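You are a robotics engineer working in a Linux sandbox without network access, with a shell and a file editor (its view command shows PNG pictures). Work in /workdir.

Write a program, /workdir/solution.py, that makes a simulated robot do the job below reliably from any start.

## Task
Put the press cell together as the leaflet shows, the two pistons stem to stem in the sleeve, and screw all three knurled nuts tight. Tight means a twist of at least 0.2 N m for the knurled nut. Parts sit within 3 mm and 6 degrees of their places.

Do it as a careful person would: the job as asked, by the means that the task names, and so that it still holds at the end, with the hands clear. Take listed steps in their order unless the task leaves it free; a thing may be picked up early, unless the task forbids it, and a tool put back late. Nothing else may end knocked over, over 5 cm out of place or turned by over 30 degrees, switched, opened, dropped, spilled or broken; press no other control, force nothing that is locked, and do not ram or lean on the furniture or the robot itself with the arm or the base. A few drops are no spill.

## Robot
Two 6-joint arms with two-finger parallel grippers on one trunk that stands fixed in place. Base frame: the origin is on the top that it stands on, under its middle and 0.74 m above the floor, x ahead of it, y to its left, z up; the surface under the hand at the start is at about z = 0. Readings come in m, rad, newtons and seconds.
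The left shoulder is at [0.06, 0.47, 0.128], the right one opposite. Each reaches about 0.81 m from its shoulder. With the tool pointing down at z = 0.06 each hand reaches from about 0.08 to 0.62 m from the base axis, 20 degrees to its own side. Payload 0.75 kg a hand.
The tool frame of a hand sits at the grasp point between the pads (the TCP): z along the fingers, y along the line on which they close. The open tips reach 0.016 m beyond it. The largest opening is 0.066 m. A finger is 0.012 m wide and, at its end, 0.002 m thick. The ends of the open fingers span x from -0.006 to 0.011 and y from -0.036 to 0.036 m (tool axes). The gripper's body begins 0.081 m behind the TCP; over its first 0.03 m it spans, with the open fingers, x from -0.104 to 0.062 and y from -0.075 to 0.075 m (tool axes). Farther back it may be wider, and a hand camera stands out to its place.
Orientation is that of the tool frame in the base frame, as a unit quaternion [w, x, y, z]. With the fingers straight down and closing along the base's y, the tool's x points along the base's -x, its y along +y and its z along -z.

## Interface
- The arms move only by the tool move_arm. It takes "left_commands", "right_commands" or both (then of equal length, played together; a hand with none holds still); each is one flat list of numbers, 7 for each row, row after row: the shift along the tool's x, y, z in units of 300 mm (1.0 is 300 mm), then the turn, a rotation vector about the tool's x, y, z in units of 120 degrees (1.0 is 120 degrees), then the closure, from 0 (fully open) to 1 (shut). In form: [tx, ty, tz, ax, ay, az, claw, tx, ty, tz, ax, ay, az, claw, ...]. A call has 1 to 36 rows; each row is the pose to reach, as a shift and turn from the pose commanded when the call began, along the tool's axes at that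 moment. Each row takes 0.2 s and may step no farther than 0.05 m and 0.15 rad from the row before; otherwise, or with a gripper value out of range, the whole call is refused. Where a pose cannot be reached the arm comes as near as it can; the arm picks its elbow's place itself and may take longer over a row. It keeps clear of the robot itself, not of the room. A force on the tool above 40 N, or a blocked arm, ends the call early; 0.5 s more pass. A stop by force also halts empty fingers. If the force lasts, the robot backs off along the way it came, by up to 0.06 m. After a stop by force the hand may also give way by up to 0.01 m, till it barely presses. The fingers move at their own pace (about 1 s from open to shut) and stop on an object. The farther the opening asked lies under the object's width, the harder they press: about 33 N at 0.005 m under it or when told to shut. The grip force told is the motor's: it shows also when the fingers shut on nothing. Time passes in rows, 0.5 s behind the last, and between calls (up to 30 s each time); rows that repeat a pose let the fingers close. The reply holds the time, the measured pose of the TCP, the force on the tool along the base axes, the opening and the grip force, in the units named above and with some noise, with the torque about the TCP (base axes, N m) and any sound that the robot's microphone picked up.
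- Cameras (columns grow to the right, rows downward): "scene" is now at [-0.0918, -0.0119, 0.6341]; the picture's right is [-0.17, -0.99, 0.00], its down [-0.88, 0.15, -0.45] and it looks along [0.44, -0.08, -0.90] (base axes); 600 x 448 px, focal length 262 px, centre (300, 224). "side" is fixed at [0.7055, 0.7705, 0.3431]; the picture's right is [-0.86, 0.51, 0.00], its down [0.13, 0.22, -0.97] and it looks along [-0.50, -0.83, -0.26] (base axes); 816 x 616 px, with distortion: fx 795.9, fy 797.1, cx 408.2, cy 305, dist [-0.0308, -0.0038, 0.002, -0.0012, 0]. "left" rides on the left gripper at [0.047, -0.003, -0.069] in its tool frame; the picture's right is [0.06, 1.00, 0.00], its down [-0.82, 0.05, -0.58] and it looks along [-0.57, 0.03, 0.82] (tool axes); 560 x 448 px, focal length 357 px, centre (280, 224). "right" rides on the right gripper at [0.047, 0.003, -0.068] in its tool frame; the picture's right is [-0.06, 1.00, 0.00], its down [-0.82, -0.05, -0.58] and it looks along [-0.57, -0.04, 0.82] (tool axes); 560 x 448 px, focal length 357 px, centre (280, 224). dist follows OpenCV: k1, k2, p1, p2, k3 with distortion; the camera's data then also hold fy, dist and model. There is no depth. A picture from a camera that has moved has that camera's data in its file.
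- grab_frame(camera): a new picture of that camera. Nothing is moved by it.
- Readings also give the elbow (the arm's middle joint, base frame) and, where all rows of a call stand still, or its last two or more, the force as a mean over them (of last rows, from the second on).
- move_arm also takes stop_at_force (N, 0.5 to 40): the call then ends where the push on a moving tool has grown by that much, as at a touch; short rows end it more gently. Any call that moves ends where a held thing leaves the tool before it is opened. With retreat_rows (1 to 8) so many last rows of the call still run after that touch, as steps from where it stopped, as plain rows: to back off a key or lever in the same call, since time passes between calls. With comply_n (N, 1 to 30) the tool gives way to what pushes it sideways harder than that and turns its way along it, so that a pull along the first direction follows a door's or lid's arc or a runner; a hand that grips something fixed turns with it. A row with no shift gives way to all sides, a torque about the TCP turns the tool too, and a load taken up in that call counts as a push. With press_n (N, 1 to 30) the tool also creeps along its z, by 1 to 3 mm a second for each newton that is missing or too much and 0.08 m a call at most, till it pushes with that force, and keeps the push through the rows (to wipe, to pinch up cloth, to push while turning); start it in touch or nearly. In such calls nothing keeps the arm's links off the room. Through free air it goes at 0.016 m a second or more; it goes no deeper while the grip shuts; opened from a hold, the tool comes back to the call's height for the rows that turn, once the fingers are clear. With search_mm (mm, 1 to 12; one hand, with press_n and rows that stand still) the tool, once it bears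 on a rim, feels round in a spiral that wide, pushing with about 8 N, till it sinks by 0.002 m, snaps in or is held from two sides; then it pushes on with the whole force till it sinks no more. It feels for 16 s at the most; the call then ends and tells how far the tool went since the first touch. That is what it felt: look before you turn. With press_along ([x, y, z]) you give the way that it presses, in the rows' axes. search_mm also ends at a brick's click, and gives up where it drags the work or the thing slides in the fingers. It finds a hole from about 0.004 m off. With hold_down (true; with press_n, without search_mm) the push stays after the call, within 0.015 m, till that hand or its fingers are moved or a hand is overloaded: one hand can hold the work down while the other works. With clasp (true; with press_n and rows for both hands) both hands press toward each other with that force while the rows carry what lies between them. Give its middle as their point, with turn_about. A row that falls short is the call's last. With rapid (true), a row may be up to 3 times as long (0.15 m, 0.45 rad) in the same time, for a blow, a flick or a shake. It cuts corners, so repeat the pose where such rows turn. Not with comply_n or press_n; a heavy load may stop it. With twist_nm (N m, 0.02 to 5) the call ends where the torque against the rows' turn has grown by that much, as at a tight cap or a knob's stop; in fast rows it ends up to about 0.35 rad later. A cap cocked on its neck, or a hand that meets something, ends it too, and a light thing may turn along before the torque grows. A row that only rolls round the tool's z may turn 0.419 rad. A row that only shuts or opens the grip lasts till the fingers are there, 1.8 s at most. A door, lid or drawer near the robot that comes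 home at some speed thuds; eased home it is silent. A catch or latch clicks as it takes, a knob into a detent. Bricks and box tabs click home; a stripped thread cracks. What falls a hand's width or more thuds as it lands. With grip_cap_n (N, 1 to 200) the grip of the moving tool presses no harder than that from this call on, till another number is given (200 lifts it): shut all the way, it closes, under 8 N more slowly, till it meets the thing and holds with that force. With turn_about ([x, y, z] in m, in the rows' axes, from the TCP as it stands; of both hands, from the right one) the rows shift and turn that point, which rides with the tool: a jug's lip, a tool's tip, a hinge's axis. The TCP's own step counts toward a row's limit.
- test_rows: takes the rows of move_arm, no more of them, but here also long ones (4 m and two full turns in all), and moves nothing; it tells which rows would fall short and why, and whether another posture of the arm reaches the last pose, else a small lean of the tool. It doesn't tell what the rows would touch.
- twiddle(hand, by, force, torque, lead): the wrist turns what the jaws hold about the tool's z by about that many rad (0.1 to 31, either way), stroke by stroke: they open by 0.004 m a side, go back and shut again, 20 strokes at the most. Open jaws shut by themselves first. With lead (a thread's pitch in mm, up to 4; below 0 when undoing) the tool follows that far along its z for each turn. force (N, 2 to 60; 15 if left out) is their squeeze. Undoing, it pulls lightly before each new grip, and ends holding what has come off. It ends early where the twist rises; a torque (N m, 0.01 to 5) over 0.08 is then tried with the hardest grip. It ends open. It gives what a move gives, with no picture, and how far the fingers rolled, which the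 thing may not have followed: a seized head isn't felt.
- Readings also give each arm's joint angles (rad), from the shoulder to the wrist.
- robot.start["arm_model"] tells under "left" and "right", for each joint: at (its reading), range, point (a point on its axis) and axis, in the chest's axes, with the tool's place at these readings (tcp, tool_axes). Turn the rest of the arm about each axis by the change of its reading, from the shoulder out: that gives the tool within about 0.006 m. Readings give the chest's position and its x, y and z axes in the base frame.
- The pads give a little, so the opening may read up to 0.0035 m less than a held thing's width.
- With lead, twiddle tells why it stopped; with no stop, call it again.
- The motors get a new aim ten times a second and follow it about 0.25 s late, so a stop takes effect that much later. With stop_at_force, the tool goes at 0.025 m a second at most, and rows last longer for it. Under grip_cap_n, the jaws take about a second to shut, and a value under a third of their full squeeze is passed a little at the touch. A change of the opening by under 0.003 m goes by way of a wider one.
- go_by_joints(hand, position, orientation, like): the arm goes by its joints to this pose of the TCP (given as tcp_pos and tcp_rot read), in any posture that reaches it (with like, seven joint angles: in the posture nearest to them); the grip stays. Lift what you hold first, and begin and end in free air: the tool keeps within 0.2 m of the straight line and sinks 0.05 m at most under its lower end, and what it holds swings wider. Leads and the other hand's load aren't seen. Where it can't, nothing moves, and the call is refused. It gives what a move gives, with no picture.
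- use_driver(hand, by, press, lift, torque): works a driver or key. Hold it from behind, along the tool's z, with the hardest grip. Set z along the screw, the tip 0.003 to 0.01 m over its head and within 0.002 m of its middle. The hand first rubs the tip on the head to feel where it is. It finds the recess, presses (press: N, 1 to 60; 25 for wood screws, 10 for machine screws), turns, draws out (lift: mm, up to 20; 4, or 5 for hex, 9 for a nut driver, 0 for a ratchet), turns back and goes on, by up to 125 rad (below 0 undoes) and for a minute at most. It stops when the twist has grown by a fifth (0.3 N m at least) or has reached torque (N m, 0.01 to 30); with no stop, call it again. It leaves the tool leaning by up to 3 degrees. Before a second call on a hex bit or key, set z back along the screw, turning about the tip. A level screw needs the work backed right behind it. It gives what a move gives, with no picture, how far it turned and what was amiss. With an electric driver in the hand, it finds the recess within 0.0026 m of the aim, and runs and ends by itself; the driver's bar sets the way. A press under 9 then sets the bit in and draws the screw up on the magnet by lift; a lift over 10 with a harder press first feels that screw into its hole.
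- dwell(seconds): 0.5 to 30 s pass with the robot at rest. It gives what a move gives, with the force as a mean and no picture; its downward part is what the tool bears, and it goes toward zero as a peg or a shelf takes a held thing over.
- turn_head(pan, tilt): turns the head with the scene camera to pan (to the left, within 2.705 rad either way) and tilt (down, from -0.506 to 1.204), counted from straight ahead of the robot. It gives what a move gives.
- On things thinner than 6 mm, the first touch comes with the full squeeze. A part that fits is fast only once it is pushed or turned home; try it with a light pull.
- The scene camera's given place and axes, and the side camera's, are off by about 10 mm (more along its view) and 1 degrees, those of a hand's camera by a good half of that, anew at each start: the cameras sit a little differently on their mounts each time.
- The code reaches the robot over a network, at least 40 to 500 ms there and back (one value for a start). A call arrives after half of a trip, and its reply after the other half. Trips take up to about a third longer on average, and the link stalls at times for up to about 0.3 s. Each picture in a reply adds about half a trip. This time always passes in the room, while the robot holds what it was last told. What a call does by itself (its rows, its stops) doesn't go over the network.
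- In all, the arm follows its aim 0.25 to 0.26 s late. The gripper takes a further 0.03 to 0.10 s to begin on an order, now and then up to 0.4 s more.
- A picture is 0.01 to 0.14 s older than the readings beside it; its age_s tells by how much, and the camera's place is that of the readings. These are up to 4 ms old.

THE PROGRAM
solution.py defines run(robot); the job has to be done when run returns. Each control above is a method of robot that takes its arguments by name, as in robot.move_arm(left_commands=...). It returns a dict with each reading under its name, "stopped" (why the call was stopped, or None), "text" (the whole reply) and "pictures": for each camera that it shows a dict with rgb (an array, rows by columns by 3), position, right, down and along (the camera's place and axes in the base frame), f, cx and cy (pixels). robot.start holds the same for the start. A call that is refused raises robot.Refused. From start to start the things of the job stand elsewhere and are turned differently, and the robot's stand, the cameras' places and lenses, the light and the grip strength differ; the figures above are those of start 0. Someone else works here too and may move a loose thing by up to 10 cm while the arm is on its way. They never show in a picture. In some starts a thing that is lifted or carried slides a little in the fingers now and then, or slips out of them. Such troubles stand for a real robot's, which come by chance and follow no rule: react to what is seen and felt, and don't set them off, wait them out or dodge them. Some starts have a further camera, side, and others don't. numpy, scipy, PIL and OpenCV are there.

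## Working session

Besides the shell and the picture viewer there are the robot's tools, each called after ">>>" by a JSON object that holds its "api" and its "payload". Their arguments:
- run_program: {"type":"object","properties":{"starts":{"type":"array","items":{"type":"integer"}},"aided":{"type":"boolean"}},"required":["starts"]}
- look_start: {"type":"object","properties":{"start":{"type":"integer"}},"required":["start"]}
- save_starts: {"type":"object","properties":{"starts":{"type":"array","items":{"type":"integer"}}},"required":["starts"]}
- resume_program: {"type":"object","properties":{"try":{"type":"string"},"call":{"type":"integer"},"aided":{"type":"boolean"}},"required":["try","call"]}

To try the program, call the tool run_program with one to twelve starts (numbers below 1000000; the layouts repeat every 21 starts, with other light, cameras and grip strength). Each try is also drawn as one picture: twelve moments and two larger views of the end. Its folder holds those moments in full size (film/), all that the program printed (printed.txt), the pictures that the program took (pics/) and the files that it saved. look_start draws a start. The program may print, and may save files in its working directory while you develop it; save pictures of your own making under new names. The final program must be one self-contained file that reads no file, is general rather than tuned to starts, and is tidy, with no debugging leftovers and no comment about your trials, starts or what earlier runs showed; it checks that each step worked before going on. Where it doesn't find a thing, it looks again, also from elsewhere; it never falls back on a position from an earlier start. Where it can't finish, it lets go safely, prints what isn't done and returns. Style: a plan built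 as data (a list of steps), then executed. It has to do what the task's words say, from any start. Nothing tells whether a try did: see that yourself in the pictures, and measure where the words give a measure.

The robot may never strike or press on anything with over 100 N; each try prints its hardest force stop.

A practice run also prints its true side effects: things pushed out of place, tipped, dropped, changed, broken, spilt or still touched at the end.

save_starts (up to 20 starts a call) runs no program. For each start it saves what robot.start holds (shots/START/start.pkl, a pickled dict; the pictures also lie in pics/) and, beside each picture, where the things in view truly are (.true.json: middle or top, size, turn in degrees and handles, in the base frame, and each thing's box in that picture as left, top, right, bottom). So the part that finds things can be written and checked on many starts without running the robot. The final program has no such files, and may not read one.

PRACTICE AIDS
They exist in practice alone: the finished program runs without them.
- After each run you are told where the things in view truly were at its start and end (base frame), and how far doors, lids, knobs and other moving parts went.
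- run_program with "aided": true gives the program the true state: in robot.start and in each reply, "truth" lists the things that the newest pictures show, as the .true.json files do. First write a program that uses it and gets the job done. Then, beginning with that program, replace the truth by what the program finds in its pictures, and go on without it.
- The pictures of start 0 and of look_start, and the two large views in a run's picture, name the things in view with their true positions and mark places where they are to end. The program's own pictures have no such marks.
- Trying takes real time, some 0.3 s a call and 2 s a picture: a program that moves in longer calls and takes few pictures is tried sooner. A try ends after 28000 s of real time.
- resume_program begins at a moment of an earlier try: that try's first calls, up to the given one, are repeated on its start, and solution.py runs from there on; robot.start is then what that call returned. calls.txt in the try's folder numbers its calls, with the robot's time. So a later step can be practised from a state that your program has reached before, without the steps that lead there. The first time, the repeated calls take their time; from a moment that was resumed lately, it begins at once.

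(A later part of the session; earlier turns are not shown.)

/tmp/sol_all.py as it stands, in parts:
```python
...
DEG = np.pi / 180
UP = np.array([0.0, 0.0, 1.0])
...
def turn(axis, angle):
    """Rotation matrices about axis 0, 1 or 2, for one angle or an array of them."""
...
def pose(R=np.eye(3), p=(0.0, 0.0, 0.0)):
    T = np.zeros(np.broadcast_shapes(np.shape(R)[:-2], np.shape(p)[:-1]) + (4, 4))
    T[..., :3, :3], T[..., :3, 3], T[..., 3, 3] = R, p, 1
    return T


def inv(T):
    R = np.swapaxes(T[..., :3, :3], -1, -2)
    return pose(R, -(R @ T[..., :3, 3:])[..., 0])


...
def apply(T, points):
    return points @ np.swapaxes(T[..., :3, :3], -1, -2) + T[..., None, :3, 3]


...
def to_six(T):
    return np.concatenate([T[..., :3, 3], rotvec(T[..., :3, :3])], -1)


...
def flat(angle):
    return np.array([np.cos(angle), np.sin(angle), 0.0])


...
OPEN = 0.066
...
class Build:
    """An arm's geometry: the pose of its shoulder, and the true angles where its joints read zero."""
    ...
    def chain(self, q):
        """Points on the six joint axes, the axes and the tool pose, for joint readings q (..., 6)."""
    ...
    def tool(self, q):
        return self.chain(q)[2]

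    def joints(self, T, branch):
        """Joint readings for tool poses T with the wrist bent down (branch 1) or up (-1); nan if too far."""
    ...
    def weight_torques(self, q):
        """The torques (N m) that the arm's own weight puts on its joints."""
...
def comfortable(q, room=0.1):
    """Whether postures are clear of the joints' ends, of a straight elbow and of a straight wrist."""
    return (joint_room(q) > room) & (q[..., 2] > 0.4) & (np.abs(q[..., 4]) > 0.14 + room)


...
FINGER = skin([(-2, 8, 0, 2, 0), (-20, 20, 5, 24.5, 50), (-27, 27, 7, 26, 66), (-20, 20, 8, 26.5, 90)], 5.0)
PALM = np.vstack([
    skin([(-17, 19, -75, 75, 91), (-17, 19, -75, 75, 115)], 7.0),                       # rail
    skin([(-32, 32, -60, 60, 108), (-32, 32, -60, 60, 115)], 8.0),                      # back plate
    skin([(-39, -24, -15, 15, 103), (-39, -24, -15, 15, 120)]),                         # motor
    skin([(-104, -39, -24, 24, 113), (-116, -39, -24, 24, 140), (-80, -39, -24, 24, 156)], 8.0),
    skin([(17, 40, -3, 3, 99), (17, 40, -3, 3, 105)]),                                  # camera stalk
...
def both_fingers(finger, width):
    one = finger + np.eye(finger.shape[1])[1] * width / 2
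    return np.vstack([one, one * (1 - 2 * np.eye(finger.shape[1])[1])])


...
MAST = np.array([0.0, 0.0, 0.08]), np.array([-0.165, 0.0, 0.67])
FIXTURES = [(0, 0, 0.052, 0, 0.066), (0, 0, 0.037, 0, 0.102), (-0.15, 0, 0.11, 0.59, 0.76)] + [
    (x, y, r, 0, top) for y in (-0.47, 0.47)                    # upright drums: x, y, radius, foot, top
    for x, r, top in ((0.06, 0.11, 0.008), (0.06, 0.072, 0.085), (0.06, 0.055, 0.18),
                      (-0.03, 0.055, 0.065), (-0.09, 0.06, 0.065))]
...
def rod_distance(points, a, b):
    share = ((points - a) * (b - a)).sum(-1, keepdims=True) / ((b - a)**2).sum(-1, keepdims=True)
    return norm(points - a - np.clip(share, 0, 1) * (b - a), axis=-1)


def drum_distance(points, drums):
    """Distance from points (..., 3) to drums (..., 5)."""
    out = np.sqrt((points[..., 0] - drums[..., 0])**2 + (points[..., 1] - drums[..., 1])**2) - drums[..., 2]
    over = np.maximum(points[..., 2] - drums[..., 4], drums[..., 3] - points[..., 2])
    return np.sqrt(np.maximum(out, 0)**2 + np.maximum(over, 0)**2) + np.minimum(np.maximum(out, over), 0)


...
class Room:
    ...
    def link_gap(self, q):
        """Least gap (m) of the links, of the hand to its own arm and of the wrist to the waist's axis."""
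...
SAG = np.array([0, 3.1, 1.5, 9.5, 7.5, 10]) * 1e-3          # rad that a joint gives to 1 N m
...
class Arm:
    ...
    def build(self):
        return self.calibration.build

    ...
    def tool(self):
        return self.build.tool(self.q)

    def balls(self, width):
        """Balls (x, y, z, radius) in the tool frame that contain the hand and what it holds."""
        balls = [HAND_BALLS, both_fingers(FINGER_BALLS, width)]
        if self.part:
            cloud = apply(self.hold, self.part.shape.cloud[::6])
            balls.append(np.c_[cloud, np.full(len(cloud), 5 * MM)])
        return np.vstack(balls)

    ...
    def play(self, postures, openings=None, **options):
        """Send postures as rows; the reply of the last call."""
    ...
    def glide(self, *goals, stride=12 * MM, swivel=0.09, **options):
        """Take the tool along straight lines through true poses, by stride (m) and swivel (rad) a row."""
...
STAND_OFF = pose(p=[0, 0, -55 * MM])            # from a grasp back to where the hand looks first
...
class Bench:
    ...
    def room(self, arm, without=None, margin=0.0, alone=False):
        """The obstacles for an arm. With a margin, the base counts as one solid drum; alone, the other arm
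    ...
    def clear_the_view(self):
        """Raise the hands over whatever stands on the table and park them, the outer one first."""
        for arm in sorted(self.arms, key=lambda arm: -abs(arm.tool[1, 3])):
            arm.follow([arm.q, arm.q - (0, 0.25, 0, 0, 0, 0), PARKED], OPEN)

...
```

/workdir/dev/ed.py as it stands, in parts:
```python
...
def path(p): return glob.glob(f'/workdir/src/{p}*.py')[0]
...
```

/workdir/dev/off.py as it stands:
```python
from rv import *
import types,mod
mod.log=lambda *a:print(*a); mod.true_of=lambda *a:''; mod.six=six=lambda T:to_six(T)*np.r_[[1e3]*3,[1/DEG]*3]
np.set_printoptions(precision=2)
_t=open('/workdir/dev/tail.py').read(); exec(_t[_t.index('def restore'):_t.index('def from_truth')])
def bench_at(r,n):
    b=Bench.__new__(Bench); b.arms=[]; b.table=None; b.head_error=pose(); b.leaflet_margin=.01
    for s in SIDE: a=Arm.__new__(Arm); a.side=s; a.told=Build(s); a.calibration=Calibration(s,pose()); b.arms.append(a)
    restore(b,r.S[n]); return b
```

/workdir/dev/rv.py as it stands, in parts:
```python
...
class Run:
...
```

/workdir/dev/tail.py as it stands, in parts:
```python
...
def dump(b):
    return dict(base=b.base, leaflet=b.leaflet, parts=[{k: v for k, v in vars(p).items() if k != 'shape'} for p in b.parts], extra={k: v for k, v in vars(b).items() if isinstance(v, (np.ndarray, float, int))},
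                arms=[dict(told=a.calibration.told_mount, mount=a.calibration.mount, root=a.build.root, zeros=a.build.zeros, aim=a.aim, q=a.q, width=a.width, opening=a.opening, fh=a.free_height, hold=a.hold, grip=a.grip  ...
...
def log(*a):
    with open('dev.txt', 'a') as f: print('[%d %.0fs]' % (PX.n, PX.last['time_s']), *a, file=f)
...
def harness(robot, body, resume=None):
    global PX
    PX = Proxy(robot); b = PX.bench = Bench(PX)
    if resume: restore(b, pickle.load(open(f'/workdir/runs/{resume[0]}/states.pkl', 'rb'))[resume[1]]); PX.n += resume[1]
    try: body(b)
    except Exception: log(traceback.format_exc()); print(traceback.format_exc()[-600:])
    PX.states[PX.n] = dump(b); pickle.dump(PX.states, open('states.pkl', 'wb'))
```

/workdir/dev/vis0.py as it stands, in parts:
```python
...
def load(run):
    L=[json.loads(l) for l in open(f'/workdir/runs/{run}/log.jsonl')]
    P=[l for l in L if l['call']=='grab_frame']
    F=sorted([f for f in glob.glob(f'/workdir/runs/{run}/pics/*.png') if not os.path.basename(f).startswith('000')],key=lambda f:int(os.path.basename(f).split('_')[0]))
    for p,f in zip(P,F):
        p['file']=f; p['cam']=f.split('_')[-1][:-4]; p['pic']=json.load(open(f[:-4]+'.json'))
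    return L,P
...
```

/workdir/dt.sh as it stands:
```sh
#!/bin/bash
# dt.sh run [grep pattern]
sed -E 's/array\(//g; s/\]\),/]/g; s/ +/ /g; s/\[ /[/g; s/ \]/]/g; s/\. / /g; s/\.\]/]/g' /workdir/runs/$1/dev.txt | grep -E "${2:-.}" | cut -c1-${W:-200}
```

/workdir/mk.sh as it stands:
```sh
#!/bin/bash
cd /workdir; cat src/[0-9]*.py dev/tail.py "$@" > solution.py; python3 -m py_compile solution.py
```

```bash
cd /workdir/dev; cat > t1.py <<'E'
from off import *
import glob
for d in sorted(glob.glob('/workdir/runs/02[67]_*')):
    r=Run(os.path.basename(d))
    for n,l in r.L.items():
        if l['call']!='move_arm' or n not in r.S: continue
        k=int('right_commands' in l['kw']); a=r.S[n]['arms'][k]; p=r.S[n-1]['arms'][k] if n-1 in r.S else a
        if l.get('stopped'): continue
        if a['aim'] is None or np.abs(a['q']-a['aim']).max()>0.06: print(os.path.basename(d),n,k,l['by'][-5:-1],list(l['kw'].values())[0],'from',p['q'],'q',a['q'],'aim',a['aim'])
E
timeout 200 python3 t1.py | cut -c1-260
```

```text
026_start1 31 0 ['calibrate', 'travel', 'follow', 'play'] 36 from [ 2.23  0.07  0.41  1.24 -0.56  0.89] q [ 2.28  0.09  0.46  0.95 -0.02  1.19] aim None
026_start8 32 1 ['calibrate', 'travel', 'follow', 'play'] 36 from [ 0.44  0.97  0.66 -1.65 -1.39 -1.72] q [ 1.19  0.96  0.43 -0.19  1.09  0.8 ] aim [ 1.19  0.89  0.49 -0.19  1.05  0.81]
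027_start12 136 0 ['pick', 'travel', 'follow', 'play'] 14 from [ 1.07 -0.29  2.38 -0.1   0.78  0.07] q [ 1.01 -0.27  2.58  0.15  0.03 -0.16] aim None
027_start7 137 1 ['park', 'travel', 'follow', 'play'] 29 from [ 0.15 -0.01  2.81 -1.33 -1.03  0.38] q [ 0.21 -0.32  2.41 -0.91 -0.02  0.38] aim None
027_start7 169 1 ['park', 'travel', 'follow', 'play'] 30 from [ 0.17  0.02  2.81 -1.29 -1.04  0.33] q [ 0.19 -0.25  2.32 -0.85 -0.01  0.29] aim None
027_start8 13 0 ['calibrate', 'travel', 'follow', 'play'] 20 from [ 0.68 -0.5   2.62 -1.82  0.31 -1.26] q [ 0.48 -0.43  2.64 -1.81  0.01 -1.17] aim None
027_start9 199 1 ['carry_out', 'pick', 'glide', 'play'] 9 from [-0.38  0.13  2.55  0.8   1.34 -2.72] q [-0.3   0.15  2.59  0.88  1.27 -2.75] aim [-0.19  0.2   2.63  1.01  1.18 -2.81]
027_start9 200 1 ['carry_out', 'pick', 'settle', 'play'] 4 from [-0.3   0.15  2.59  0.88  1.27 -2.75] q [-0.3   0.15  2.6   0.89  1.27 -2.75] aim [-0.19  0.19  2.64  1.    1.18 -2.8 ]
027_start9 201 1 ['carry_out', 'pick', 'settle', 'play'] 4 from [-0.3   0.15  2.6   0.89  1.27 -2.75] q [-0.3   0.16  2.6   0.89  1.26 -2.75] aim [-0.19  0.19  2.64  1.    1.18 -2.8 ]
027_start9 202 1 ['carry_out', 'pick', 'settle', 'play'] 4 from [-0.3   0.16  2.6   0.89  1.26 -2.75] q [-0.3   0.16  2.6   0.89  1.26 -2.75] aim [-0.19  0.19  2.64  1.    1.18 -2.8 ]
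027_start9 204 1 ['carry_out', 'pick', 'fingers', 'play'] 1 from [-0.3   0.16  2.6   0.89  1.26 -2.75] q [-0.3   0.16  2.6   0.89  1.26 -2.75] aim [-0.19  0.19  2.64  1.    1.18 -2.8 ]
027_start9 205 1 ['carry_out', 'pick', 'fingers', 'play'] 1 from [-0.3   0.16  2.6   0.89  1.26 -2.75] q [-0.3   0.16  2.6   0.89  1.26 -2.75] aim [-0.19  0.19  2.64  1.    1.18 -2.8 ]
027_start9 206 1 ['carry_out', 'pick', 'glide', 'play'] 6 from [-0.3   0.16  2.6   0.89  1.26 -2.75] q [-0.46  0.12  2.49  0.73  1.42 -2.69] aim [-0.38  0.11  2.55  0.81  1.34 -2.71]
027_start9 207 1 ['park', 'travel', 'follow', 'play'] 24 from [-0.46  0.12  2.49  0.73  1.42 -2.69] q [-0.01 -0.55  1.63  0.08  1.74 -0.17] aim [ 0.2  -0.6   1.69  0.    1.7   0.  ]
027_start9 208 1 ['park', 'travel', 'follow', 'play'] 6 from [-0.01 -0.55  1.63  0.08  1.74 -0.17] q [-0.   -0.55  1.63  0.08  1.74 -0.17] aim [ 0.2  -0.6   1.69  0.    1.7   0.  ]
027_start9 211 1 ['go_and_see', 'travel', 'follow', 'play'] 20 from [-0.   -0.55  1.63  0.08  1.74 -0.17] q [ 0.12 -0.46  2.5   0.35  1.14 -2.  ] aim [ 0.26 -0.46  2.53  0.35  1.04 -1.88]
027_start9 213 1 ['pick', 'travel', 'follow', 'play'] 13 from [ 0.12 -0.46  2.5   0.35  1.14 -2.  ] q [-0.46  0.12  2.49  0.73  1.42 -2.68] aim [-0.38  0.12  2.55  0.81  1.34 -2.71]
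027_start9 215 1 ['carry_out', 'pick', 'glide', 'play'] 11 from [-0.46  0.12  2.49  0.73  1.42 -2.68] q [-0.3   0.17  2.59  0.89  1.27 -2.75] aim [-0.19  0.2   2.63  1.01  1.18 -2.81]
027_start9 216 1 ['carry_out', 'pick', 'settle', 'play'] 4 from [-0.3   0.17  2.59  0.89  1.27 -2.75] q [-0.3   0.18  2.59  0.89  1.27 -2.75] aim [-0.2   0.19  2.64  1.    1.18 -2.8 ]
027_start9 217 1 ['carry_out', 'pick', 'settle', 'play'] 4 from [-0.3   0.18  2.59  0.89  1.27 -2.75] q [-0.3   0.17  2.59  0.89  1.27 -2.75] aim [-0.2   0.19  2.64  1.    1.18 -2.8 ]
027_start9 218 1 ['carry_out', 'pick', 'settle', 'play'] 4 from [-0.3   0.17  2.59  0.89  1.27 -2.75] q [-0.3   0.17  2.59  0.89  1.27 -2.75] aim [-0.2   0.19  2.64  1.    1.18 -2.8 ]
027_start9 220 1 ['carry_out', 'pick', 'fingers', 'play'] 1 from [-0.3   0.17  2.59  0.89  1.27 -2.75] q [-0.3   0.18  2.59  0.89  1.27 -2.75] aim [-0.2   0.19  2.64  1.    1.18 -2.8 ]
027_start9 221 1 ['carry_out', 'pick', 'fingers', 'play'] 1 from [-0.3   0.18  2.59  0.89  1.27 -2.75] q [-0.3   0.18  2.6   0.89  1.27 -2.75] aim [-0.2   0.19  2.64  1.    1.18 -2.8 ]
027_start9 222 1 ['carry_out', 'pick', 'glide', 'play'] 6 from [-0.3   0.18  2.6   0.89  1.27 -2.75] q [-0.46  0.13  2.49  0.73  1.43 -2.69] aim [-0.38  0.11  2.55  0.81  1.34 -2.71]
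027_start9 223 1 ['park', 'travel', 'follow', 'play'] 24 from [-0.46  0.13  2.49  0.73  1.43 -2.69] q [-0.03 -0.54  1.63  0.1   1.74 -0.19] aim [ 0.2  -0.6   1.69  0.    1.7   0.  ]
027_start9 224 1 ['park', 'travel', 'follow', 'play'] 6 from [-0.03 -0.54  1.63  0.1   1.74 -0.19] q [-0.04 -0.54  1.63  0.1   1.74 -0.19] aim [ 0.2  -0.6   1.69  0.    1.7   0.  ]
027_start9 227 1 ['go_and_see', 'travel', 'follow', 'play'] 22 from [-0.04 -0.54  1.63  0.1   1.74 -0.19] q [ 0.22 -0.11  2.14  0.21  1.42 -2.19] aim [ 0.33 -0.11  2.17  0.21  1.35 -2.09]
027_start9 229 1 ['pick', 'travel', 'follow', 'play'] 13 from [ 0.22 -0.11  2.14  0.21  1.42 -2.19] q [-0.47  0.13  2.49  0.73  1.43 -2.69] aim [-0.38  0.12  2.55  0.8   1.34 -2.71]
027_start9 231 1 ['carry_out', 'pick', 'glide', 'play'] 11 from [-0.47  0.13  2.49  0.73  1.43 -2.69] q [-0.32  0.18  2.59  0.87  1.29 -2.75] aim [-0.19  0.2   2.63  1.01  1.18 -2.81]
027_start9 232 1 ['carry_out', 'pick', 'settle', 'play'] 4 from [-0.32  0.18  2.59  0.87  1.29 -2.75] q [-0.32  0.18  2.59  0.88  1.29 -2.75] aim [-0.2   0.19  2.64  1.    1.18 -2.8 ]
027_start9 233 1 ['carry_out', 'pick', 'settle', 'play'] 4 from [-0.32  0.18  2.59  0.88  1.29 -2.75] q [-0.32  0.18  2.59  0.88  1.29 -2.75] aim [-0.2   0.19  2.64  1.    1.18 -2.8 ]
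027_start9 234 1 ['carry_out', 'pick', 'settle', 'play'] 4 from [-0.32  0.18  2.59  0.88  1.29 -2.75] q [-0.32  0.18  2.59  0.88  1.29 -2.75] aim [-0.2   0.19  2.64  1.    1.18 -2.8 ]
027_start9 236 1 ['carry_out', 'pick', 'fingers', 'play'] 1 from [-0.32  0.18  2.59  0.88  1.29 -2.75] q [-0.32  0.18  2.59  0.88  1.29 -2.75] aim [-0.2   0.19  2.64  1.    1.18 -2.8 ]
027_start9 237 1 ['carry_out', 'pick', 'fingers', 'play'] 1 from [-0.32  0.18  2.59  0.88  1.29 -2.75] q [-0.32  0.18  2.59  0.88  1.29 -2.75] aim [-0.2   0.19  2.64  1.    1.18 -2.8 ]
027_start9 238 1 ['carry_out', 'pick', 'glide', 'play'] 6 from [-0.32  0.18  2.59  0.88  1.29 -2.75] q [-0.48  0.15  2.48  0.72  1.44 -2.69] aim [-0.38  0.11  2.55  0.81  1.34 -2.71]
027_start9 239 1 ['park', 'travel', 'follow', 'play'] 24 from [-0.48  0.15  2.48  0.72  1.44 -2.69] q [-0.09 -0.52  1.62  0.13  1.76 -0.24] aim None
027_start9 248 1 ['carry_out', 'pick', 'glide', 'play'] 9 from [-0.38  0.13  2.55  0.8   1.34 -2.71] q [-0.3   0.16  2.59  0.89  1.26 -2.75] aim [-0.19  0.2   2.63  1.01  1.18 -2.81]
027_start9 249 1 ['carry_out', 'pick', 'settle', 'play'] 4 from [-0.3   0.16  2.59  0.89  1.26 -2.75] q [-0.3   0.16  2.59  0.89  1.26 -2.75] aim [-0.2   0.19  2.64  1.    1.18 -2.8 ]
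027_start9 250 1 ['carry_out', 'pick', 'settle', 'play'] 4 from [-0.3   0.16  2.59  0.89  1.26 -2.75] q [-0.3   0.16  2.59  0.89  1.26 -2.75] aim [-0.2   0.19  2.64  1.    1.18 -2.8 ]
027_start9 251 1 ['carry_out', 'pick', 'settle', 'play'] 4 from [-0.3   0.16  2.59  0.89  1.26 -2.75] q [-0.29  0.16  2.59  0.89  1.26 -2.75] aim [-0.2   0.19  2.64  1.    1.18 -2.8 ]
027_start9 253 1 ['carry_out', 'pick', 'fingers', 'play'] 1 from [-0.29  0.16  2.59  0.89  1.26 -2.75] q [-0.29  0.17  2.59  0.89  1.26 -2.76] aim [-0.2   0.19  2.64  1.    1.18 -2.8 ]
027_start9 254 1 ['carry_out', 'pick', 'fingers', 'play'] 1 from [-0.29  0.17  2.59  0.89  1.26 -2.76] q [-0.29  0.17  2.6   0.89  1.26 -2.75] aim [-0.2   0.19  2.64  1.    1.18 -2.8 ]
027_start9 255 1 ['carry_out', 'pick', 'glide', 'play'] 6 from [-0.29  0.17  2.6   0.89  1.26 -2.75] q [-0.46  0.12  2.49  0.73  1.43 -2.69] aim [-0.38  0.12  2.55  0.81  1.34 -2.71]
027_start9 256 1 ['park', 'travel', 'follow', 'play'] 24 from [-0.46  0.12  2.49  0.73  1.43 -2.69] q [ 0.01 -0.55  1.63  0.08  1.74 -0.16] aim [ 0.2  -0.6   1.69  0.    1.7   0.  ]
027_start9 257 1 ['park', 'travel', 'follow', 'play'] 5 from [ 0.01 -0.55  1.63  0.08  1.74 -0.16] q [ 0.01 -0.55  1.63  0.08  1.74 -0.17] aim [ 0.2  -0.6   1.69  0.    1.7   0.  ]
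027_start9 260 1 ['go_and_see', 'travel', 'follow', 'play'] 22 from [ 0.01 -0.55  1.63  0.08  1.74 -0.17] q [ 0.21 -0.5   2.5   0.29  1.09 -2.24] aim [ 0.35 -0.49  2.53  0.28  0.99 -2.1 ]
027_start9 262 1 ['pick', 'travel', 'follow', 'play'] 15 from [ 0.21 -0.5   2.5   0.29  1.09 -2.24] q [-0.46  0.12  2.49  0.73  1.42 -2.69] aim [-0.38  0.12  2.55  0.8   1.34 -2.72]
027_start9 264 1 ['carry_out', 'pick', 'glide', 'play'] 11 from [-0.46  0.12  2.49  0.73  1.42 -2.69] q [-0.31  0.17  2.59  0.88  1.28 -2.75] aim [-0.19  0.2   2.63  1.01  1.18 -2.81]
027_start9 265 1 ['carry_out', 'pick', 'settle', 'play'] 4 from [-0.31  0.17  2.59  0.88  1.28 -2.75] q [-0.3   0.17  2.59  0.89  1.28 -2.74] aim [-0.2   0.19  2.64  1.    1.18 -2.8 ]
027_start9 266 1 ['carry_out', 'pick', 'settle', 'play'] 4 from [-0.3   0.17  2.59  0.89  1.28 -2.74] q [-0.3   0.16  2.59  0.89  1.28 -2.75] aim [-0.2   0.19  2.64  1.    1.18 -2.8 ]
027_start9 267 1 ['carry_out', 'pick', 'settle', 'play'] 4 from [-0.3   0.16  2.59  0.89  1.28 -2.75] q [-0.3   0.17  2.59  0.88  1.28 -2.74] aim [-0.2   0.19  2.64  1.    1.18 -2.8 ]
027_start9 269 1 ['carry_out', 'pick', 'fingers', 'play'] 1 from [-0.3   0.17  2.59  0.88  1.28 -2.74] q [-0.3   0.17  2.6   0.89  1.27 -2.75] aim [-0.2   0.19  2.64  1.    1.18 -2.8 ]
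027_start9 270 1 ['carry_out', 'pick', 'fingers', 'play'] 1 from [-0.3   0.17  2.6   0.89  1.27 -2.75] q [-0.3   0.17  2.6   0.89  1.27 -2.75] aim [-0.2   0.19  2.64  1.    1.18 -2.8 ]
027_start9 271 1 ['carry_out', 'pick', 'glide', 'play'] 6 from [-0.3   0.17  2.6   0.89  1.27 -2.75] q [-0.46  0.14  2.49  0.73  1.43 -2.69] aim [-0.38  0.11  2.55  0.81  1.34 -2.71]
027_start9 272 1 ['park', 'travel', 'follow', 'play'] 24 from [-0.46  0.14  2.49  0.73  1.43 -2.69] q [-0.03 -0.54  1.62  0.1   1.75 -0.19] aim [ 0.2  -0.6   1.69  0.    1.7   0.  ]
027_start9 273 1 ['park', 'travel', 'follow', 'play'] 6 from [-0.03 -0.54  1.62  0.1   1.75 -0.19] q [-0.03 -0.54  1.62  0.1   1.75 -0.19] aim [ 0.2  -0.6   1.69  0.    1.7   0.  ]
```

```bash
cd /workdir; cat > dev/e21.py <<'E'
def body(b):
    a = b.arms[1]
    S = pickle.load(open('/workdir/runs/027_start9/states.pkl', 'rb'))
    goal = S[199]['arms'][1]['aim']
    def test(q, n=8):
        moves = to_six(inv(a.told.tool(a.aim)) @ a.told.tool(np.linspace(a.aim, q, n + 1)[1:]))
        rows = np.c_[moves[:, :3] / 0.3, moves[:, 3:] / (120 * DEG), np.full(n, 1 - a.opening / OPEN)]
        r = b.robot.test_rows(right_commands=rows.ravel().tolist()); return r
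    r = test(goal); log({k: v for k, v in r.items() if k not in ('pictures', 'truth')})
    r = a.play(np.linspace(a.aim, goal, 8)); log(r['text']); log(list(r.keys()))
def run(robot): harness(robot, body, ('027_start9', 198))
E
./mk.sh dev/e21.py
```

```text
(no output)
```

>>> {"api": "resume_program", "payload": {"try": "027_start9", "call": 198, "aided": true}}

```text
start 9: the program ran to its end; ended at 489 s after 4 calls; force stops 0; side effects: none; picture: runs/028_start9/film.png
truly, at the start (base frame, m): press cell base middle [0.137, -0.114, 0.062], turned 50.0 degrees; insulating cup middle [-0.022, 0.228, 0.006], turned -16.0 degrees; cell piston middle [0.284, -0.034, 0.018], turned -154.0 degrees; pellet sleeve middle [0.097, 0.269, 0.02], turned 131.0 degrees; steel jacket middle [0.147, 0.028, 0.015], turned -62.0 degrees; cell piston middle [0.49, -0.213, 0.018], turned -130.0 degrees; insulating cup middle [0.201, -0.219, 0.006], turned -73.0 degrees; three-armed top plate middle [0.375, -0.35, 0.006], turned -125.0 degrees; knurled nut middle [0.419, -0.174, 0.009], turned 90.0 degrees; knurled nut middle [0.303, -0.157, 0.009], turned 108.0 degrees; knurled nut middle [0.47, -0.151, 0.009], turned 8.0 degrees; leaflet middle [0.44, 0.123, 0.133], turned -42.0 degrees
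truly, at the end (base frame, m): press cell base middle [0.137, -0.114, 0.062], turned 50.0 degrees; insulating cup middle [0.137, -0.114, 0.02], turned -76.0 degrees; cell piston middle [0.137, -0.114, 0.04], turned 116.0 degrees; pellet sleeve middle [0.137, -0.114, 0.056], turned -55.0 degrees; steel jacket middle [0.137, -0.115, 0.051], turned -42.0 degrees; cell piston middle [0.227, -0.322, 0.015], turned 12.0 degrees; insulating cup middle [0.201, -0.219, 0.006], turned -73.0 degrees; three-armed top plate middle [0.375, -0.35, 0.006], turned -125.0 degrees; knurled nut middle [0.419, -0.174, 0.009], turned 90.0 degrees; knurled nut middle [0.303, -0.157, 0.009], turned 108.0 degrees; knurled nut middle [0.47, -0.151, 0.009], turned 8.0 degrees; leaflet middle [0.44, 0.123, 0.133], turned -42.0 degrees
```

```bash
cd /workdir; cut -c1-1800 runs/028_start9/dev.txt
```

```text
[201 485s] {'stopped': None, 'text': 'every row is in reach', 'every row is in reach': ''}
[202 489s] time_s: 489.0
left_tcp_pos: [0.2708, 0.4278, 0.3575]
left_tcp_rot: [0.169, 0.097, 0.981, -0.018]
left_wrist_force: [-0.7, 0.4, -0.4]
left_moment: [0.0, 0.0, -0.02]
left_grip_width: 0.0658
left_gripper_force: 0.1
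left_joint angles: [0.192, -0.597, 0.0, 1.696, 0.005, 1.7, -0.003]
left_elbow: [-0.0568, 0.4932, 0.41]
right_tcp_pos: [0.2284, -0.3448, 0.0232]
right_tcp_rot: [-0.301, 0.677, -0.548, -0.389]
right_wrist_force: [1.7, -2.9, 4.0]
right_moment: [0.21, 0.07, 0.19]
right_grip_width: 0.0458
right_gripper_force: 0.0
right_joint angles: [-0.195, 0.195, 0.0, 2.623, 1.0, 1.183, -2.803]
right_elbow: [0.1741, -0.493, 0.411]
right joints allow a turn about the tool's z of: [3.84, -0.175]
chest position: [0.0, 0.0001, 0.1281]
chest axes: [[1.0, 0.0, 0.0], [0.0, 1.0, 0.0], [0.0, 0.0, 1.0]]
head pan, tilt: [0.0, 1.201]
[202 489s] ['stopped', 'text', 'time_s', 'left_tcp_pos', 'left_tcp_rot', 'left_wrist_force', 'left_moment', 'left_grip_width', 'left_gripper_force', 'left_joint angles', 'left_elbow', 'right_tcp_pos', 'right_tcp_rot', 'right_wrist_force', 'right_moment', 'right_grip_width', 'right_gripper_force', 'right_joint angles', 'right_elbow', "right joints allow a turn about the tool's z of", 'chest position', 'chest axes', 'head pan, tilt', 'truth', 'pictures']
```

```bash
cd /workdir; cat > dev/e21.py <<'E'
def body(b):
    a = b.arms[1]
    S = pickle.load(open('/workdir/runs/027_start9/states.pkl', 'rb'))
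    goal = S[199]['arms'][1]['aim']; goal = goal + SAG * a.told.weight_torques(goal)
    T = a.build.tool(goal)
    r = a.glide(T @ STAND_OFF, T); log(r['text']); log(a.q * 100, a.aim * 100)
def run(robot): harness(robot, body, ('027_start9', 198))
E
./mk.sh dev/e21.py; python3 - <<'E'
import json
for l in map(json.loads,open('/workdir/runs/027_start9/log.jsonl')):
    if l['n']==199: print({k:v for k,v in l.items() if k!='truth' and not k.startswith('left')})
E
```

```text
{'stopped': None, 'time_s': 486.8, 'right_tcp_pos': [0.229, -0.368, 0.0366], 'right_tcp_rot': [-0.297, 0.671, -0.551, -0.397], 'right_wrist_force': [2.9, -2.6, 3.2], 'right_moment': [0.19, 0.15, 0.13], 'right_grip_width': 0.0458, 'right_gripper_force': 0.1, 'right_joint angles': [-0.302, 0.155, 0.0, 2.594, 0.885, 1.267, -2.747], 'right_elbow': [0.1602, -0.5011, 0.4151], 'right hand out of reach, approached as far as the arm can': "row 4 (row 4: the arm would meet the robot's body; short by 0.008 m and 0.0 rad)", "right joints allow a turn about the tool's z of": [0.0, 0.0], 'chest position': [0.0, 0.0001, 0.1281], 'chest axes': [[1.0, 0.0, 0.0], [0.0, 1.0, 0.0], [0.0, 0.0, 1.0]], 'head pan, tilt': [0.0, 1.201], 'n': 199, 'call': 'move_arm', 'kw': {'right_commands': 9}, 'by': ['attempt', 'carry_out', 'pick', 'glide', 'play', 'call']}
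```

```bash
cd /workdir; python3 - <<'E'
import json,glob,collections
keys=collections.Counter()
for f in sorted(glob.glob('runs/*/log.jsonl')):
  for l in map(json.loads,open(f)):
    for k,v in l.items():
        keys[k.replace('left','*').replace('right','*')]+=1
        if 'out of reach' in k or 'short' in k:
            s=k.split()[0]; print(f[5:-10],l.get('n'),k[:10],str(v)[:170],l.get(s+'_joint angles'))
print([ (k[:70],v) for k,v in keys.items()])
E
```

```text
006_start0 40 left hand  row 11 (row 11: the arm is stretched; short by 0.01 m and 0.017 rad) [0.949, 0.888, 0.0, 0.271, -0.003, 2.002, -0.007]
012_start1 34 left hand  row 34 (row 34: the arm is stretched; short by 0.008 m and 0.052 rad) [2.309, 0.298, 0.0, 0.026, -0.012, 0.19, 2.567]
012_start1 35 left hand  row 1 (row 1: joint 3 at its end (1 is at the shoulder); short by 0.011 m and 0.052 rad) [2.346, 0.297, 0.0, 0.051, -0.113, 0.194, 2.684]
022_start3 394 right hand row 1 (row 1: joint 6 at its end (1 is at the shoulder); short by 0.001 m and 0.087 rad) [1.066, 0.604, 0.0, 0.977, -0.024, 1.548, 3.039]
025_start1 34 left hand  row 28 (row 28: joint 5 at its end (1 is at the shoulder); short by 0.016 m and 0.07 rad) [-2.224, -1.175, 0.0, 1.539, 1.758, 2.199, -0.897]
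025_start1 36 left hand  row 3 (row 3: joint 5 at its end (1 is at the shoulder); short by 0.02 m and 0.087 rad) [-2.053, -1.176, 0.0, 1.539, 1.74, 2.196, -0.899]
026_start1 31 left hand  row 5 (row 5: the arm is stretched; short by 0.007 m and 0.035 rad) [2.278, 0.087, 0.0, 0.464, 0.946, -0.019, 1.192]
027_start12 85 left hand  row 6 (row 6: the arm would meet the robot's body; short by 0.007 m and 0.0 rad) [1.358, 0.229, 0.0, 2.436, -0.78, -0.59, 0.452]
027_start12 88 left hand  row 1 (row 1: the arm would meet the robot's body; short by 0.004 m and 0.0 rad) [1.363, 0.244, 0.0, 2.428, -0.784, -0.583, 0.463]
027_start12 136 left hand  row 6 (row 6: the arm can't take that pose from this posture; short by 0.017 m and 0.087 rad) [1.009, -0.271, 0.0, 2.58, 0.185, 0.035, -0.197]
027_start7 137 right hand row 12 (row 12: the arm can't take that pose from this posture; short by 0.015 m and 0.07 rad) [0.208, -0.325, 0.0, 2.412, -0.909, -0.024, 0.384]
027_start7 169 right hand row 12 (row 12: the arm can't take that pose from this posture; short by 0.01 m and 0.052 rad) [0.19, -0.251, 0.0, 2.32, -0.846, -0.003, 0.286]
027_start8 13 left hand  row 5 (row 5: the arm can't take that pose from this posture; short by 0.01 m and 0.052 rad) [0.478, -0.431, 0.0, 2.635, -1.813, 0.009, -1.175]
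027_start9 199 right hand row 4 (row 4: the arm would meet the robot's body; short by 0.008 m and 0.0 rad) [-0.302, 0.155, 0.0, 2.594, 0.885, 1.267, -2.747]
027_start9 200 right hand row 1 (row 1: the arm would meet the robot's body; short by 0.008 m and 0.017 rad) [-0.3, 0.155, 0.0, 2.595, 0.885, 1.265, -2.747]
027_start9 201 right hand row 1 (row 1: the arm would meet the robot's body; short by 0.005 m and 0.017 rad) [-0.298, 0.157, 0.0, 2.595, 0.888, 1.264, -2.751]
027_start9 202 right hand row 1 (row 1: the arm would meet the robot's body; short by 0.005 m and 0.017 rad) [-0.297, 0.159, 0.0, 2.597, 0.89, 1.262, -2.751]
027_start9 215 right hand row 10 (row 10: the arm would meet the robot's body; short by 0.003 m and 0.0 rad) [-0.298, 0.175, 0.0, 2.59, 0.888, 1.269, -2.747]
027_start9 216 right hand row 1 (row 1: the arm would meet the robot's body; short by 0.007 m and 0.017 rad) [-0.298, 0.175, 0.0, 2.59, 0.888, 1.269, -2.747]
027_start9 217 right hand row 1 (row 1: the arm would meet the robot's body; short by 0.005 m and 0.017 rad) [-0.298, 0.175, 0.0, 2.592, 0.888, 1.269, -2.747]
027_start9 218 right hand row 1 (row 1: the arm would meet the robot's body; short by 0.005 m and 0.017 rad) [-0.297, 0.175, 0.0, 2.592, 0.888, 1.269, -2.747]
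027_start9 231 right hand row 8 (row 8: the arm would meet the robot's body; short by 0.007 m and 0.0 rad) [-0.323, 0.182, 0.0, 2.585, 0.873, 1.292, -2.751]
027_start9 232 right hand row 1 (row 1: the arm would meet the robot's body; short by 0.009 m and 0.017 rad) [-0.321, 0.182, 0.0, 2.587, 0.874, 1.292, -2.751]
027_start9 233 right hand row 1 (row 1: the arm would meet the robot's body; short by 0.005 m and 0.017 rad) [-0.321, 0.182, 0.0, 2.588, 0.874, 1.29, -2.751]
027_start9 234 right hand row 1 (row 1: the arm would meet the robot's body; short by 0.005 m and 0.017 rad) [-0.321, 0.182, 0.0, 2.588, 0.874, 1.29, -2.751]
027_start9 248 right hand row 4 (row 4: the arm would meet the robot's body; short by 0.008 m and 0.0 rad) [-0.297, 0.164, 0.0, 2.59, 0.888, 1.264, -2.752]
027_start9 249 right hand row 1 (row 1: the arm would meet the robot's body; short by 0.007 m and 0.017 rad) [-0.295, 0.164, 0.0, 2.592, 0.89, 1.262, -2.754]
027_start9 250 right hand row 1 (row 1: the arm would meet the robot's body; short by 0.005 m and 0.017 rad) [-0.295, 0.164, 0.0, 2.594, 0.89, 1.262, -2.754]
027_start9 251 right hand row 1 (row 1: the arm would meet the robot's body; short by 0.005 m and 0.017 rad) [-0.295, 0.164, 0.0, 2.594, 0.89, 1.262, -2.754]
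027_start9 264 right hand row 8 (row 8: the arm would meet the robot's body; short by 0.005 m and 0.0 rad) [-0.305, 0.164, 0.0, 2.592, 0.883, 1.276, -2.745]
027_start9 265 right hand row 1 (row 1: the arm would meet the robot's body; short by 0.008 m and 0.017 rad) [-0.304, 0.166, 0.0, 2.594, 0.885, 1.276, -2.745]
027_start9 266 right hand row 1 (row 1: the arm would meet the robot's body; short by 0.005 m and 0.017 rad) [-0.304, 0.166, 0.0, 2.594, 0.885, 1.274, -2.745]
027_start9 267 right hand row 1 (row 1: the arm would meet the robot's body; short by 0.005 m and 0.017 rad) [-0.304, 0.166, 0.0, 2.594, 0.885, 1.274, -2.745]
[('stopped', 10932), ('time_s', 8187), ('*_tcp_pos', 16374), ('*_tcp_rot', 16374), ('*_wrist_force', 16374), ('*_moment', 16374), ('*_grip_width', 16374), ('*_gripper_force', 16374), ('*_joint angles', 16374), ('*_elbow', 16374), ('chest position', 8187), ('chest axes', 8187), ('head pan, tilt', 8187), ('n', 10932), ('call', 10932), ('tag', 1068), ('truth', 10932), ('cmd', 1068), ("* joints allow a turn about the tool's z of", 7851), ('*_mean force', 2738), ('* hand out of reach, approached as far as the arm can', 33), ('taken', 2744), ('kw', 9864), ('by', 9864), ('text', 1103), ('heard', 5), ('fingers rolled', 9), ('strokes', 9), ('stopped in row 17 (* hand)', 1), ('stopped in row 4 (* hand)', 3), ('stopped in row 8 (* hand)', 2), ('stopped in row 7 (* hand)', 1), ('stopped in row 28 (* hand)', 8), ('stopped in row 27 (* hand)', 1), ('stopped in row 20 (* hand)', 1), ('stopped in row 6 (* hand)', 3), ('stopped in row 30 (* hand)', 6), ('stopped in row 33 (* hand)', 1), ('stopped in row 29 (* hand)', 12), ('stopped in row 2 (* hand)', 1), ('stopped in row 22 (* hand)', 1), ('stopped in row 3 (* hand)', 1), ('stopped in row 31 (* hand)', 1), ('stopped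 in row 13 (* hand)', 3), ('stops so far', 111), ('stopped in row 11 (* hand)', 2), ('stopped in row 9 (* hand)', 1), ('stopped in row 12 (* hand)', 1), ('every row is in reach', 1)]
```

```bash
cd /workdir/dev; cat > t1.py <<'E'
from off import *
for side,q in (('left',[1.358,0.229,2.436,-0.78,-0.59,0.452]),('right',[-0.298,0.175,2.59,0.888,1.269,-2.747])):
    q=np.array(q); pts,ax,T=Build(side).chain(q); print(pts[[0,2,3]]*1e3, T[:3])
    hand=apply(T,PALM); 
    for nm,(u,v) in dict(upper=(pts[0],pts[2]),fore=(pts[2],pts[3]),mast=MAST).items():
        d=rod_distance(hand,u,v); k=d.argmin(); print(nm,d.min()*1e3,PALM[k]*1e3,hand[k]*1e3)
    print(drum_distance(hand[:,None],np.array(FIXTURES)).min(0)*1e3)
r=Run('027_start12'); print(r.S[85]['arms'][1]['q'])
E
timeout 100 python3 t1.py; cd ..; W=200 ./dt.sh 027_start12 | awk '/leg cup/{f=1} f' | head -60 | grep -v ' at '
```

```text
[[ 60.   470.   128.  ]
 [ 86.63 346.75 406.65]
 [115.7  212.23 140.08]] [[ 0.1   0.97 -0.23  0.07]
 [ 0.55 -0.25 -0.8   0.05]
 [-0.83 -0.04 -0.56  0.03]]
upper 289.09731003757906 [ -39.   -24.  -139.5] [ 74.79 148.61 139.96]
fore 71.72893418976751 [ -39.     0.  -139.5] [ 98.03 142.72 138.9 ]
mast 112.44887868801568 [-104.   -24.   -96.5] [ 58.4   78.55 169.92]
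[ 71.86  83.76 413.77 457.47 473.94 483.65 508.96 518.99 203.81 235.11 252.11 258.72 269.45]
[[  60.   -470.    128.  ]
 [ 165.98 -502.55  413.05]
 [ 271.45 -534.95  134.07]] [[ 0.06 -0.97 -0.21  0.23]
 [-0.5  -0.22  0.84 -0.37]
 [-0.87  0.05 -0.5   0.03]]
upper 118.17111370473582 [-17.   75.  -98.5] [ 175.62 -457.74  102.25]
fore 69.51227199333782 [ -39.     8.  -139.5] [ 248.26 -466.73  138.27]
mast 466.21265062013214 [-104.    24.   -96.5] [ 219.26 -401.8   173.95]
[418.32 426.84 598.04  51.27  41.77  58.77 148.17 202.91 792.71 818.21 830.57 858.67 871.86]
[ 0.21 -0.6   1.7  -0.    1.7   0.01]
[62 170s] leg cup [129.8 2.4 5.8] left grip 0 55 cost 4.1 4.3 0.0 None
[64 180s] sight cup 0.61 159 [-1.2 0.7 0.2] [128.7 3.1 6] ([128., 1., 6] 0, -180.0)
[66 185s] sight cup 0.00 0 [0 0 0] [128.7 3.1 6] ([61., 43., 6] 0, -179.0)
[69 190s] sight cup 0.00 0 [0 0 0] [128.7 3.1 6] ([61., 43., 6] 0, -179.0)
[72 195s] TROUBLE the fingers did not close on the cup as expected ['carry_out', 'pick']
[75 204s] cell in overview 0.79 [0 0.1 0.1 0 0 0]
[75 204s] leg cup [128.7 3.1 6] left grip 0 55 cost 4.1 4.3 0.0 None
[77 212s] sight cup 0.07 147 [4.7 15.7 -0.3] [133.3 18.8 5.7] ([61., 43., 6] 0, -179.0)
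[77 212s] found cup [61.8 44.5 6.3] tilt 0 cup1:0.65/62 cup-1:0.69/33 ([61., 43., 6] 0, -179.0)
[77 212s] TROUBLE the cup is not where it was seen last ['carry_out', 'pick', 'sight']
[80 222s] cell in overview 0.79 [0.1 0.1 0.1 0 -0 0.2]
[80 222s] leg cup [61.8 44.5 6.3] left grip 0 55 cost 3.9 4.3 0.0 None
[82 231s] sight cup 0.64 168 [-0.1 -0.6 0] [61.8 44 6.3] ([61., 43., 6] 0, -179.0)
[84 237s] sight cup 0.70 219 [-0.3 0.1 -0.2] [61.5 44 6.1] ([61., 43., 6] 0, -179.0)
[89 243s] sight cup 0.84 263 [0.2 0.3 -0] [61.7 44.4 6.1] ([61., 43., 6] 0, -179.0)
[92 247s] hold cup 0.77 214 [-0.7 -0.2 -0.2 0 -0.2 0] loose 0.78 [-0.8 -0.2 -0.1 0.1 -0.2 0] w 38.8
[94 252s] hold cup 0.74 215 [-0 0 0.1 0 0.1 -0] loose 0.74 [-0.2 -0 0.4 0.1 0.1 -0.1] w 38.8
[94 252s] base 0.71 408 [-0 0 0.2 0 0 0] [383.6 51.8 0.2] ([382., 48., 62] 0, -89.0)
[96 257s] hold cup 0.71 139 [-0.1 0 0.2 -0 0.1 0] loose 0.75 [0.2 0.1 1.2 -0.2 3.5 0.3] w 38.8
[96 257s] base 0.73 681 [0 -0.2 -0.1 -0.1 -0.1 0.2] [383.6 51.6 0.1] ([382., 48., 62] 0, -89.0)
[100 264s] settled [-0.2 1.6 5.3]
[101 267s] pushed -5 [-0.4 -0.7 2.4] [-4.0, 3.8, 3.7]
[102 272s] wiggled -5 [0.9 -1.1 2.2]
[104 273s] hold cup 0.73 130 [0 -0.1 0 0.1 -1 -0.1] loose 0.76 [-0.1 -0.1 0.2 0.1 -1.1 -0.1] w 38.8
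[104 273s] base 0.71 729 [-0 0 0 0 0.1 -0.2] [383.6 51.6 0.1] ([382., 48., 62] 0, -89.0)
[108 281s] settled [0.1 2.2 3.3]
[109 283s] pushed -5 [0.7 -1 2.3] [-1.8, 1.1, 1.2]
[110 288s] wiggled -5 [1.2 -0 2.5]
[112 289s] hold cup 0.71 137 [0.1 -0.1 -0.1 -0 -1.3 0.1] loose 0.77 [0.1 -0.1 -0.1 0 -1.6 -0] w 38.8
[112 289s] base 0.72 685 [0.1 -0.3 0.1 -0 -0 0.4] [383.7 51.4 0.2] ([382., 48., 62] 0, -89.0)
[116 297s] settled [-0.1 2.4 3.9]
[117 299s] pushed -5 [0.2 -0.6 2] [-4.1, 4.6, 6.1]
[118 304s] wiggled -5 [0.5 -0.7 2]
[119 305s] TROUBLE the cup does not enter its seat ['carry_out', 'insert']
[122 314s] hold cup 0.35 212 [0.3 0 0.6 -0.1 -0.1 0.2] loose 0.82 [1.6 0.2 2.4 -0.2 -5.3 0] w 38.6
[133 330s] cell in overview 0.77 [0.1 -0.7 0.1 0 -0 0.4]
[133 330s] leg cup [241.5 184.8 6] left grip 0 55 cost 3.8 4.3 0.0 None
[135 336s] sight cup 0.72 188 [1.2 1.2 0.2] [242.7 186 6.2] ([243., 183., 6] 0, -29.0)
[136 339s] TROUBLE the left arm did not get to the posture asked for ['carry_out', 'pick', 'travel', 'follow', 'play']
[140 346s] cell in overview 0.77 [0.1 -0.6 0 0 -0 0.2]
[140 346s] leg cup [242.7 186 6.2] left grip 0 60 cost 3.8 4.2 0.0 None
[142 351s] sight cup 0.76 202 [-0 -0.4 0.2] [242.6 185.6 6.4] ([243., 183., 6] 0, -29.0)
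[144 356s] sight cup 0.73 204 [0.1 -0 0.1] [242.7 185.6 6.5] ([243., 183., 6] 0, -29.0)
[149 363s] sight cup 0.84 176 [-0.1 -0.2 -0.5] [242.6 185.4 6] ([243., 183., 6] 0, -29.0)
[152 367s] hold cup 0.74 132 [0.1 -0.1 -0.1 0 0.1 -0] loose 0.74 [0.1 -0.1 0 0 0.4 -0] w 39.0
[154 372s] hold cup 0.74 128 [-0.1 -0 -0 0 -0 -0] loose 0.74 [-0.1 -0 -0 0 -0.1 -0] w 39.0
```

```bash
cd /workdir; cat > dev/e21.py <<'E'
def body(b):
    b.clear_the_view(); rng = np.random.default_rng(1); out = []
    pts = np.vstack([PALM, both_fingers(FINGER, .046)])[::5]
    FX = np.array(FIXTURES)
    def gap(T):
        P = apply(T, pts); return min(drum_distance(P[:, None], FX).min(), rod_distance(P, *MAST).min() - .03)
    t0 = time.time()
    while len(out) < 700 and time.time() - t0 < 500:
        a = b.arms[len(out) % 2]
        c = np.zeros(3) if len(out) % 4 < 2 else a.told.root[:3, 3] * [1, 1, 0]
        d = flat(rng.uniform(-np.pi, np.pi)); R = turn(2, rng.uniform(-np.pi, np.pi)) @ turn(1, np.pi - rng.uniform(-40, 65) * DEG); z = rng.uniform(.02, .17) if rng.random() < .5 else rng.uniform(.015, .04)
        far = pose(R, c + d * .3 + z * UP)
        if not comfortable(np.array([a.told.joints(far, br) for br in (1, -1)])).any(): continue
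        s = next((s for s in np.arange(.3, 0, -.01) if gap(pose(R, c + d * s + z * UP)) < 0), None)
        if s is None: continue
        Ts = np.array([pose(R, c + d * (s + k) + z * UP) for k in np.linspace(.09, 0, 10)])
        qs = [q for q in (a.told.joints(Ts, br) for br in (1, -1)) if comfortable(q, .06).all() and np.abs(np.diff(q, axis=0)).max() < .3 and np.abs(q[:, 3]).max() < 2]
        if not qs: continue
        q = qs[0]; room = b.room(a)
        if room.link_gap(q).min() < 0: continue
        if q[0, 4] < 0 and rng.random() < .5: continue
        way = room.way(a.aim, q[0], a.balls(.046))
        if way is None or len(way) > 4: continue
        P = np.vstack([np.linspace(u, v, 25 // (len(way) - 1) + 1)[1:] for u, v in zip(way, way[1:])] + [q[1:]])
        moves = to_six(inv(a.told.tool(a.aim)) @ a.told.tool(P))
        rows = np.c_[moves[:, :3] / 0.3, moves[:, 3:] / (120 * DEG), np.full(len(P), .3)]
        try: r = b.robot.r.test_rows(**{a.side + '_commands': rows.ravel().tolist()})['text']
        except b.robot.Refused as e: r = 'REFUSED ' + str(e)
        out.append((a.side, P, r))
    pickle.dump(out, open('probe.pkl', 'wb'))
def run(robot): harness(robot, body)
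E
./mk.sh dev/e21.py
```

```text
(no output)
```

>>> {"api": "run_program", "payload": {"starts": [0], "aided": true}}

```text
start 0: the program ran to its end; ended at 97 s after 706 calls; force stops 0; side effects: none; picture: runs/029_start0/film.png
truly, at the start (base frame, m): press cell base middle [0.256, -0.127, 0.062], turned 60.0 degrees; insulating cup middle [0.11, 0.005, 0.006], turned 88.0 degrees; cell piston middle [0.042, -0.23, 0.018], turned 99.0 degrees; pellet sleeve middle [-0.005, -0.292, 0.02], turned -13.0 degrees; steel jacket middle [0.304, -0.26, 0.015], turned -162.0 degrees; cell piston middle [0.385, 0.025, 0.018], turned 40.0 degrees; insulating cup middle [0.284, 0.0, 0.006], turned 117.0 degrees; three-armed top plate middle [0.147, 0.224, 0.006], turned -88.0 degrees; knurled nut middle [0.325, 0.15, 0.009], turned 78.0 degrees; knurled nut middle [0.04, 0.075, 0.009], turned 115.0 degrees; knurled nut middle [0.22, 0.363, 0.009], turned -88.0 degrees
truly, at the end (base frame, m): press cell base middle [0.256, -0.127, 0.062], turned 60.0 degrees; insulating cup middle [0.11, 0.005, 0.006], turned 88.0 degrees; cell piston middle [0.042, -0.23, 0.018], turned 99.0 degrees; pellet sleeve middle [-0.005, -0.292, 0.02], turned -13.0 degrees; steel jacket middle [0.304, -0.26, 0.015], turned -162.0 degrees; cell piston middle [0.385, 0.025, 0.018], turned 40.0 degrees; insulating cup middle [0.284, 0.0, 0.006], turned 117.0 degrees; three-armed top plate middle [0.147, 0.224, 0.006], turned -88.0 degrees; knurled nut middle [0.325, 0.15, 0.009], turned 78.0 degrees; knurled nut middle [0.04, 0.075, 0.009], turned 115.0 degrees; knurled nut middle [0.22, 0.363, 0.009], turned -88.0 degrees
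```

```bash
cd /workdir/dev; cat > t1.py <<'E'
from off import *
import re,collections
out=pickle.load(open('/workdir/runs/029_start0/probe.pkl','rb'))
c=collections.Counter(re.sub(r'[\d.]+','#',t)[:150] for _,_,t in out)
for k,v in c.most_common(8): print(v,k)
print([t for _,_,t in out if 'body' in t][0])
E
timeout 100 python3 t1.py
```

```text
202 every row is in reach
57 left hand would fall short: row # (row #: the arm would meet the robot's body; short by # m and # rad; no clear posture reaches the last pose from her
49 right hand would fall short: row # (row #: the arm would meet the robot's body; short by # m and # rad; no clear posture reaches the last pose from he
35 left hand would fall short: row #, #, #, #, # (row #: the arm would meet the robot's body; short by # m and # rad; no clear posture reaches the last p
31 right hand would fall short: row #, #, #, #, # (row #: the arm would meet the robot's body; short by # m and # rad; no clear posture reaches the last 
29 right hand would fall short: row #, #, #, #, #, # (row #: the arm would meet the robot's body; short by # m and # rad; no clear posture reaches the la
26 left hand would fall short: row #, # (row #: the arm would meet the robot's body; short by # m and # rad; no clear posture reaches the last pose from 
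24 right hand would fall short: row #, # (row #: the arm would meet the robot's body; short by # m and # rad; no clear posture reaches the last pose from
right hand would fall short: row 34 (row 34: the arm would meet the robot's body; short by 0.006 m and 0.0 rad; no clear posture reaches the last pose from here; it does with the tool turned by [0.07, 0.244, 0.017] rad about the base axes)
```

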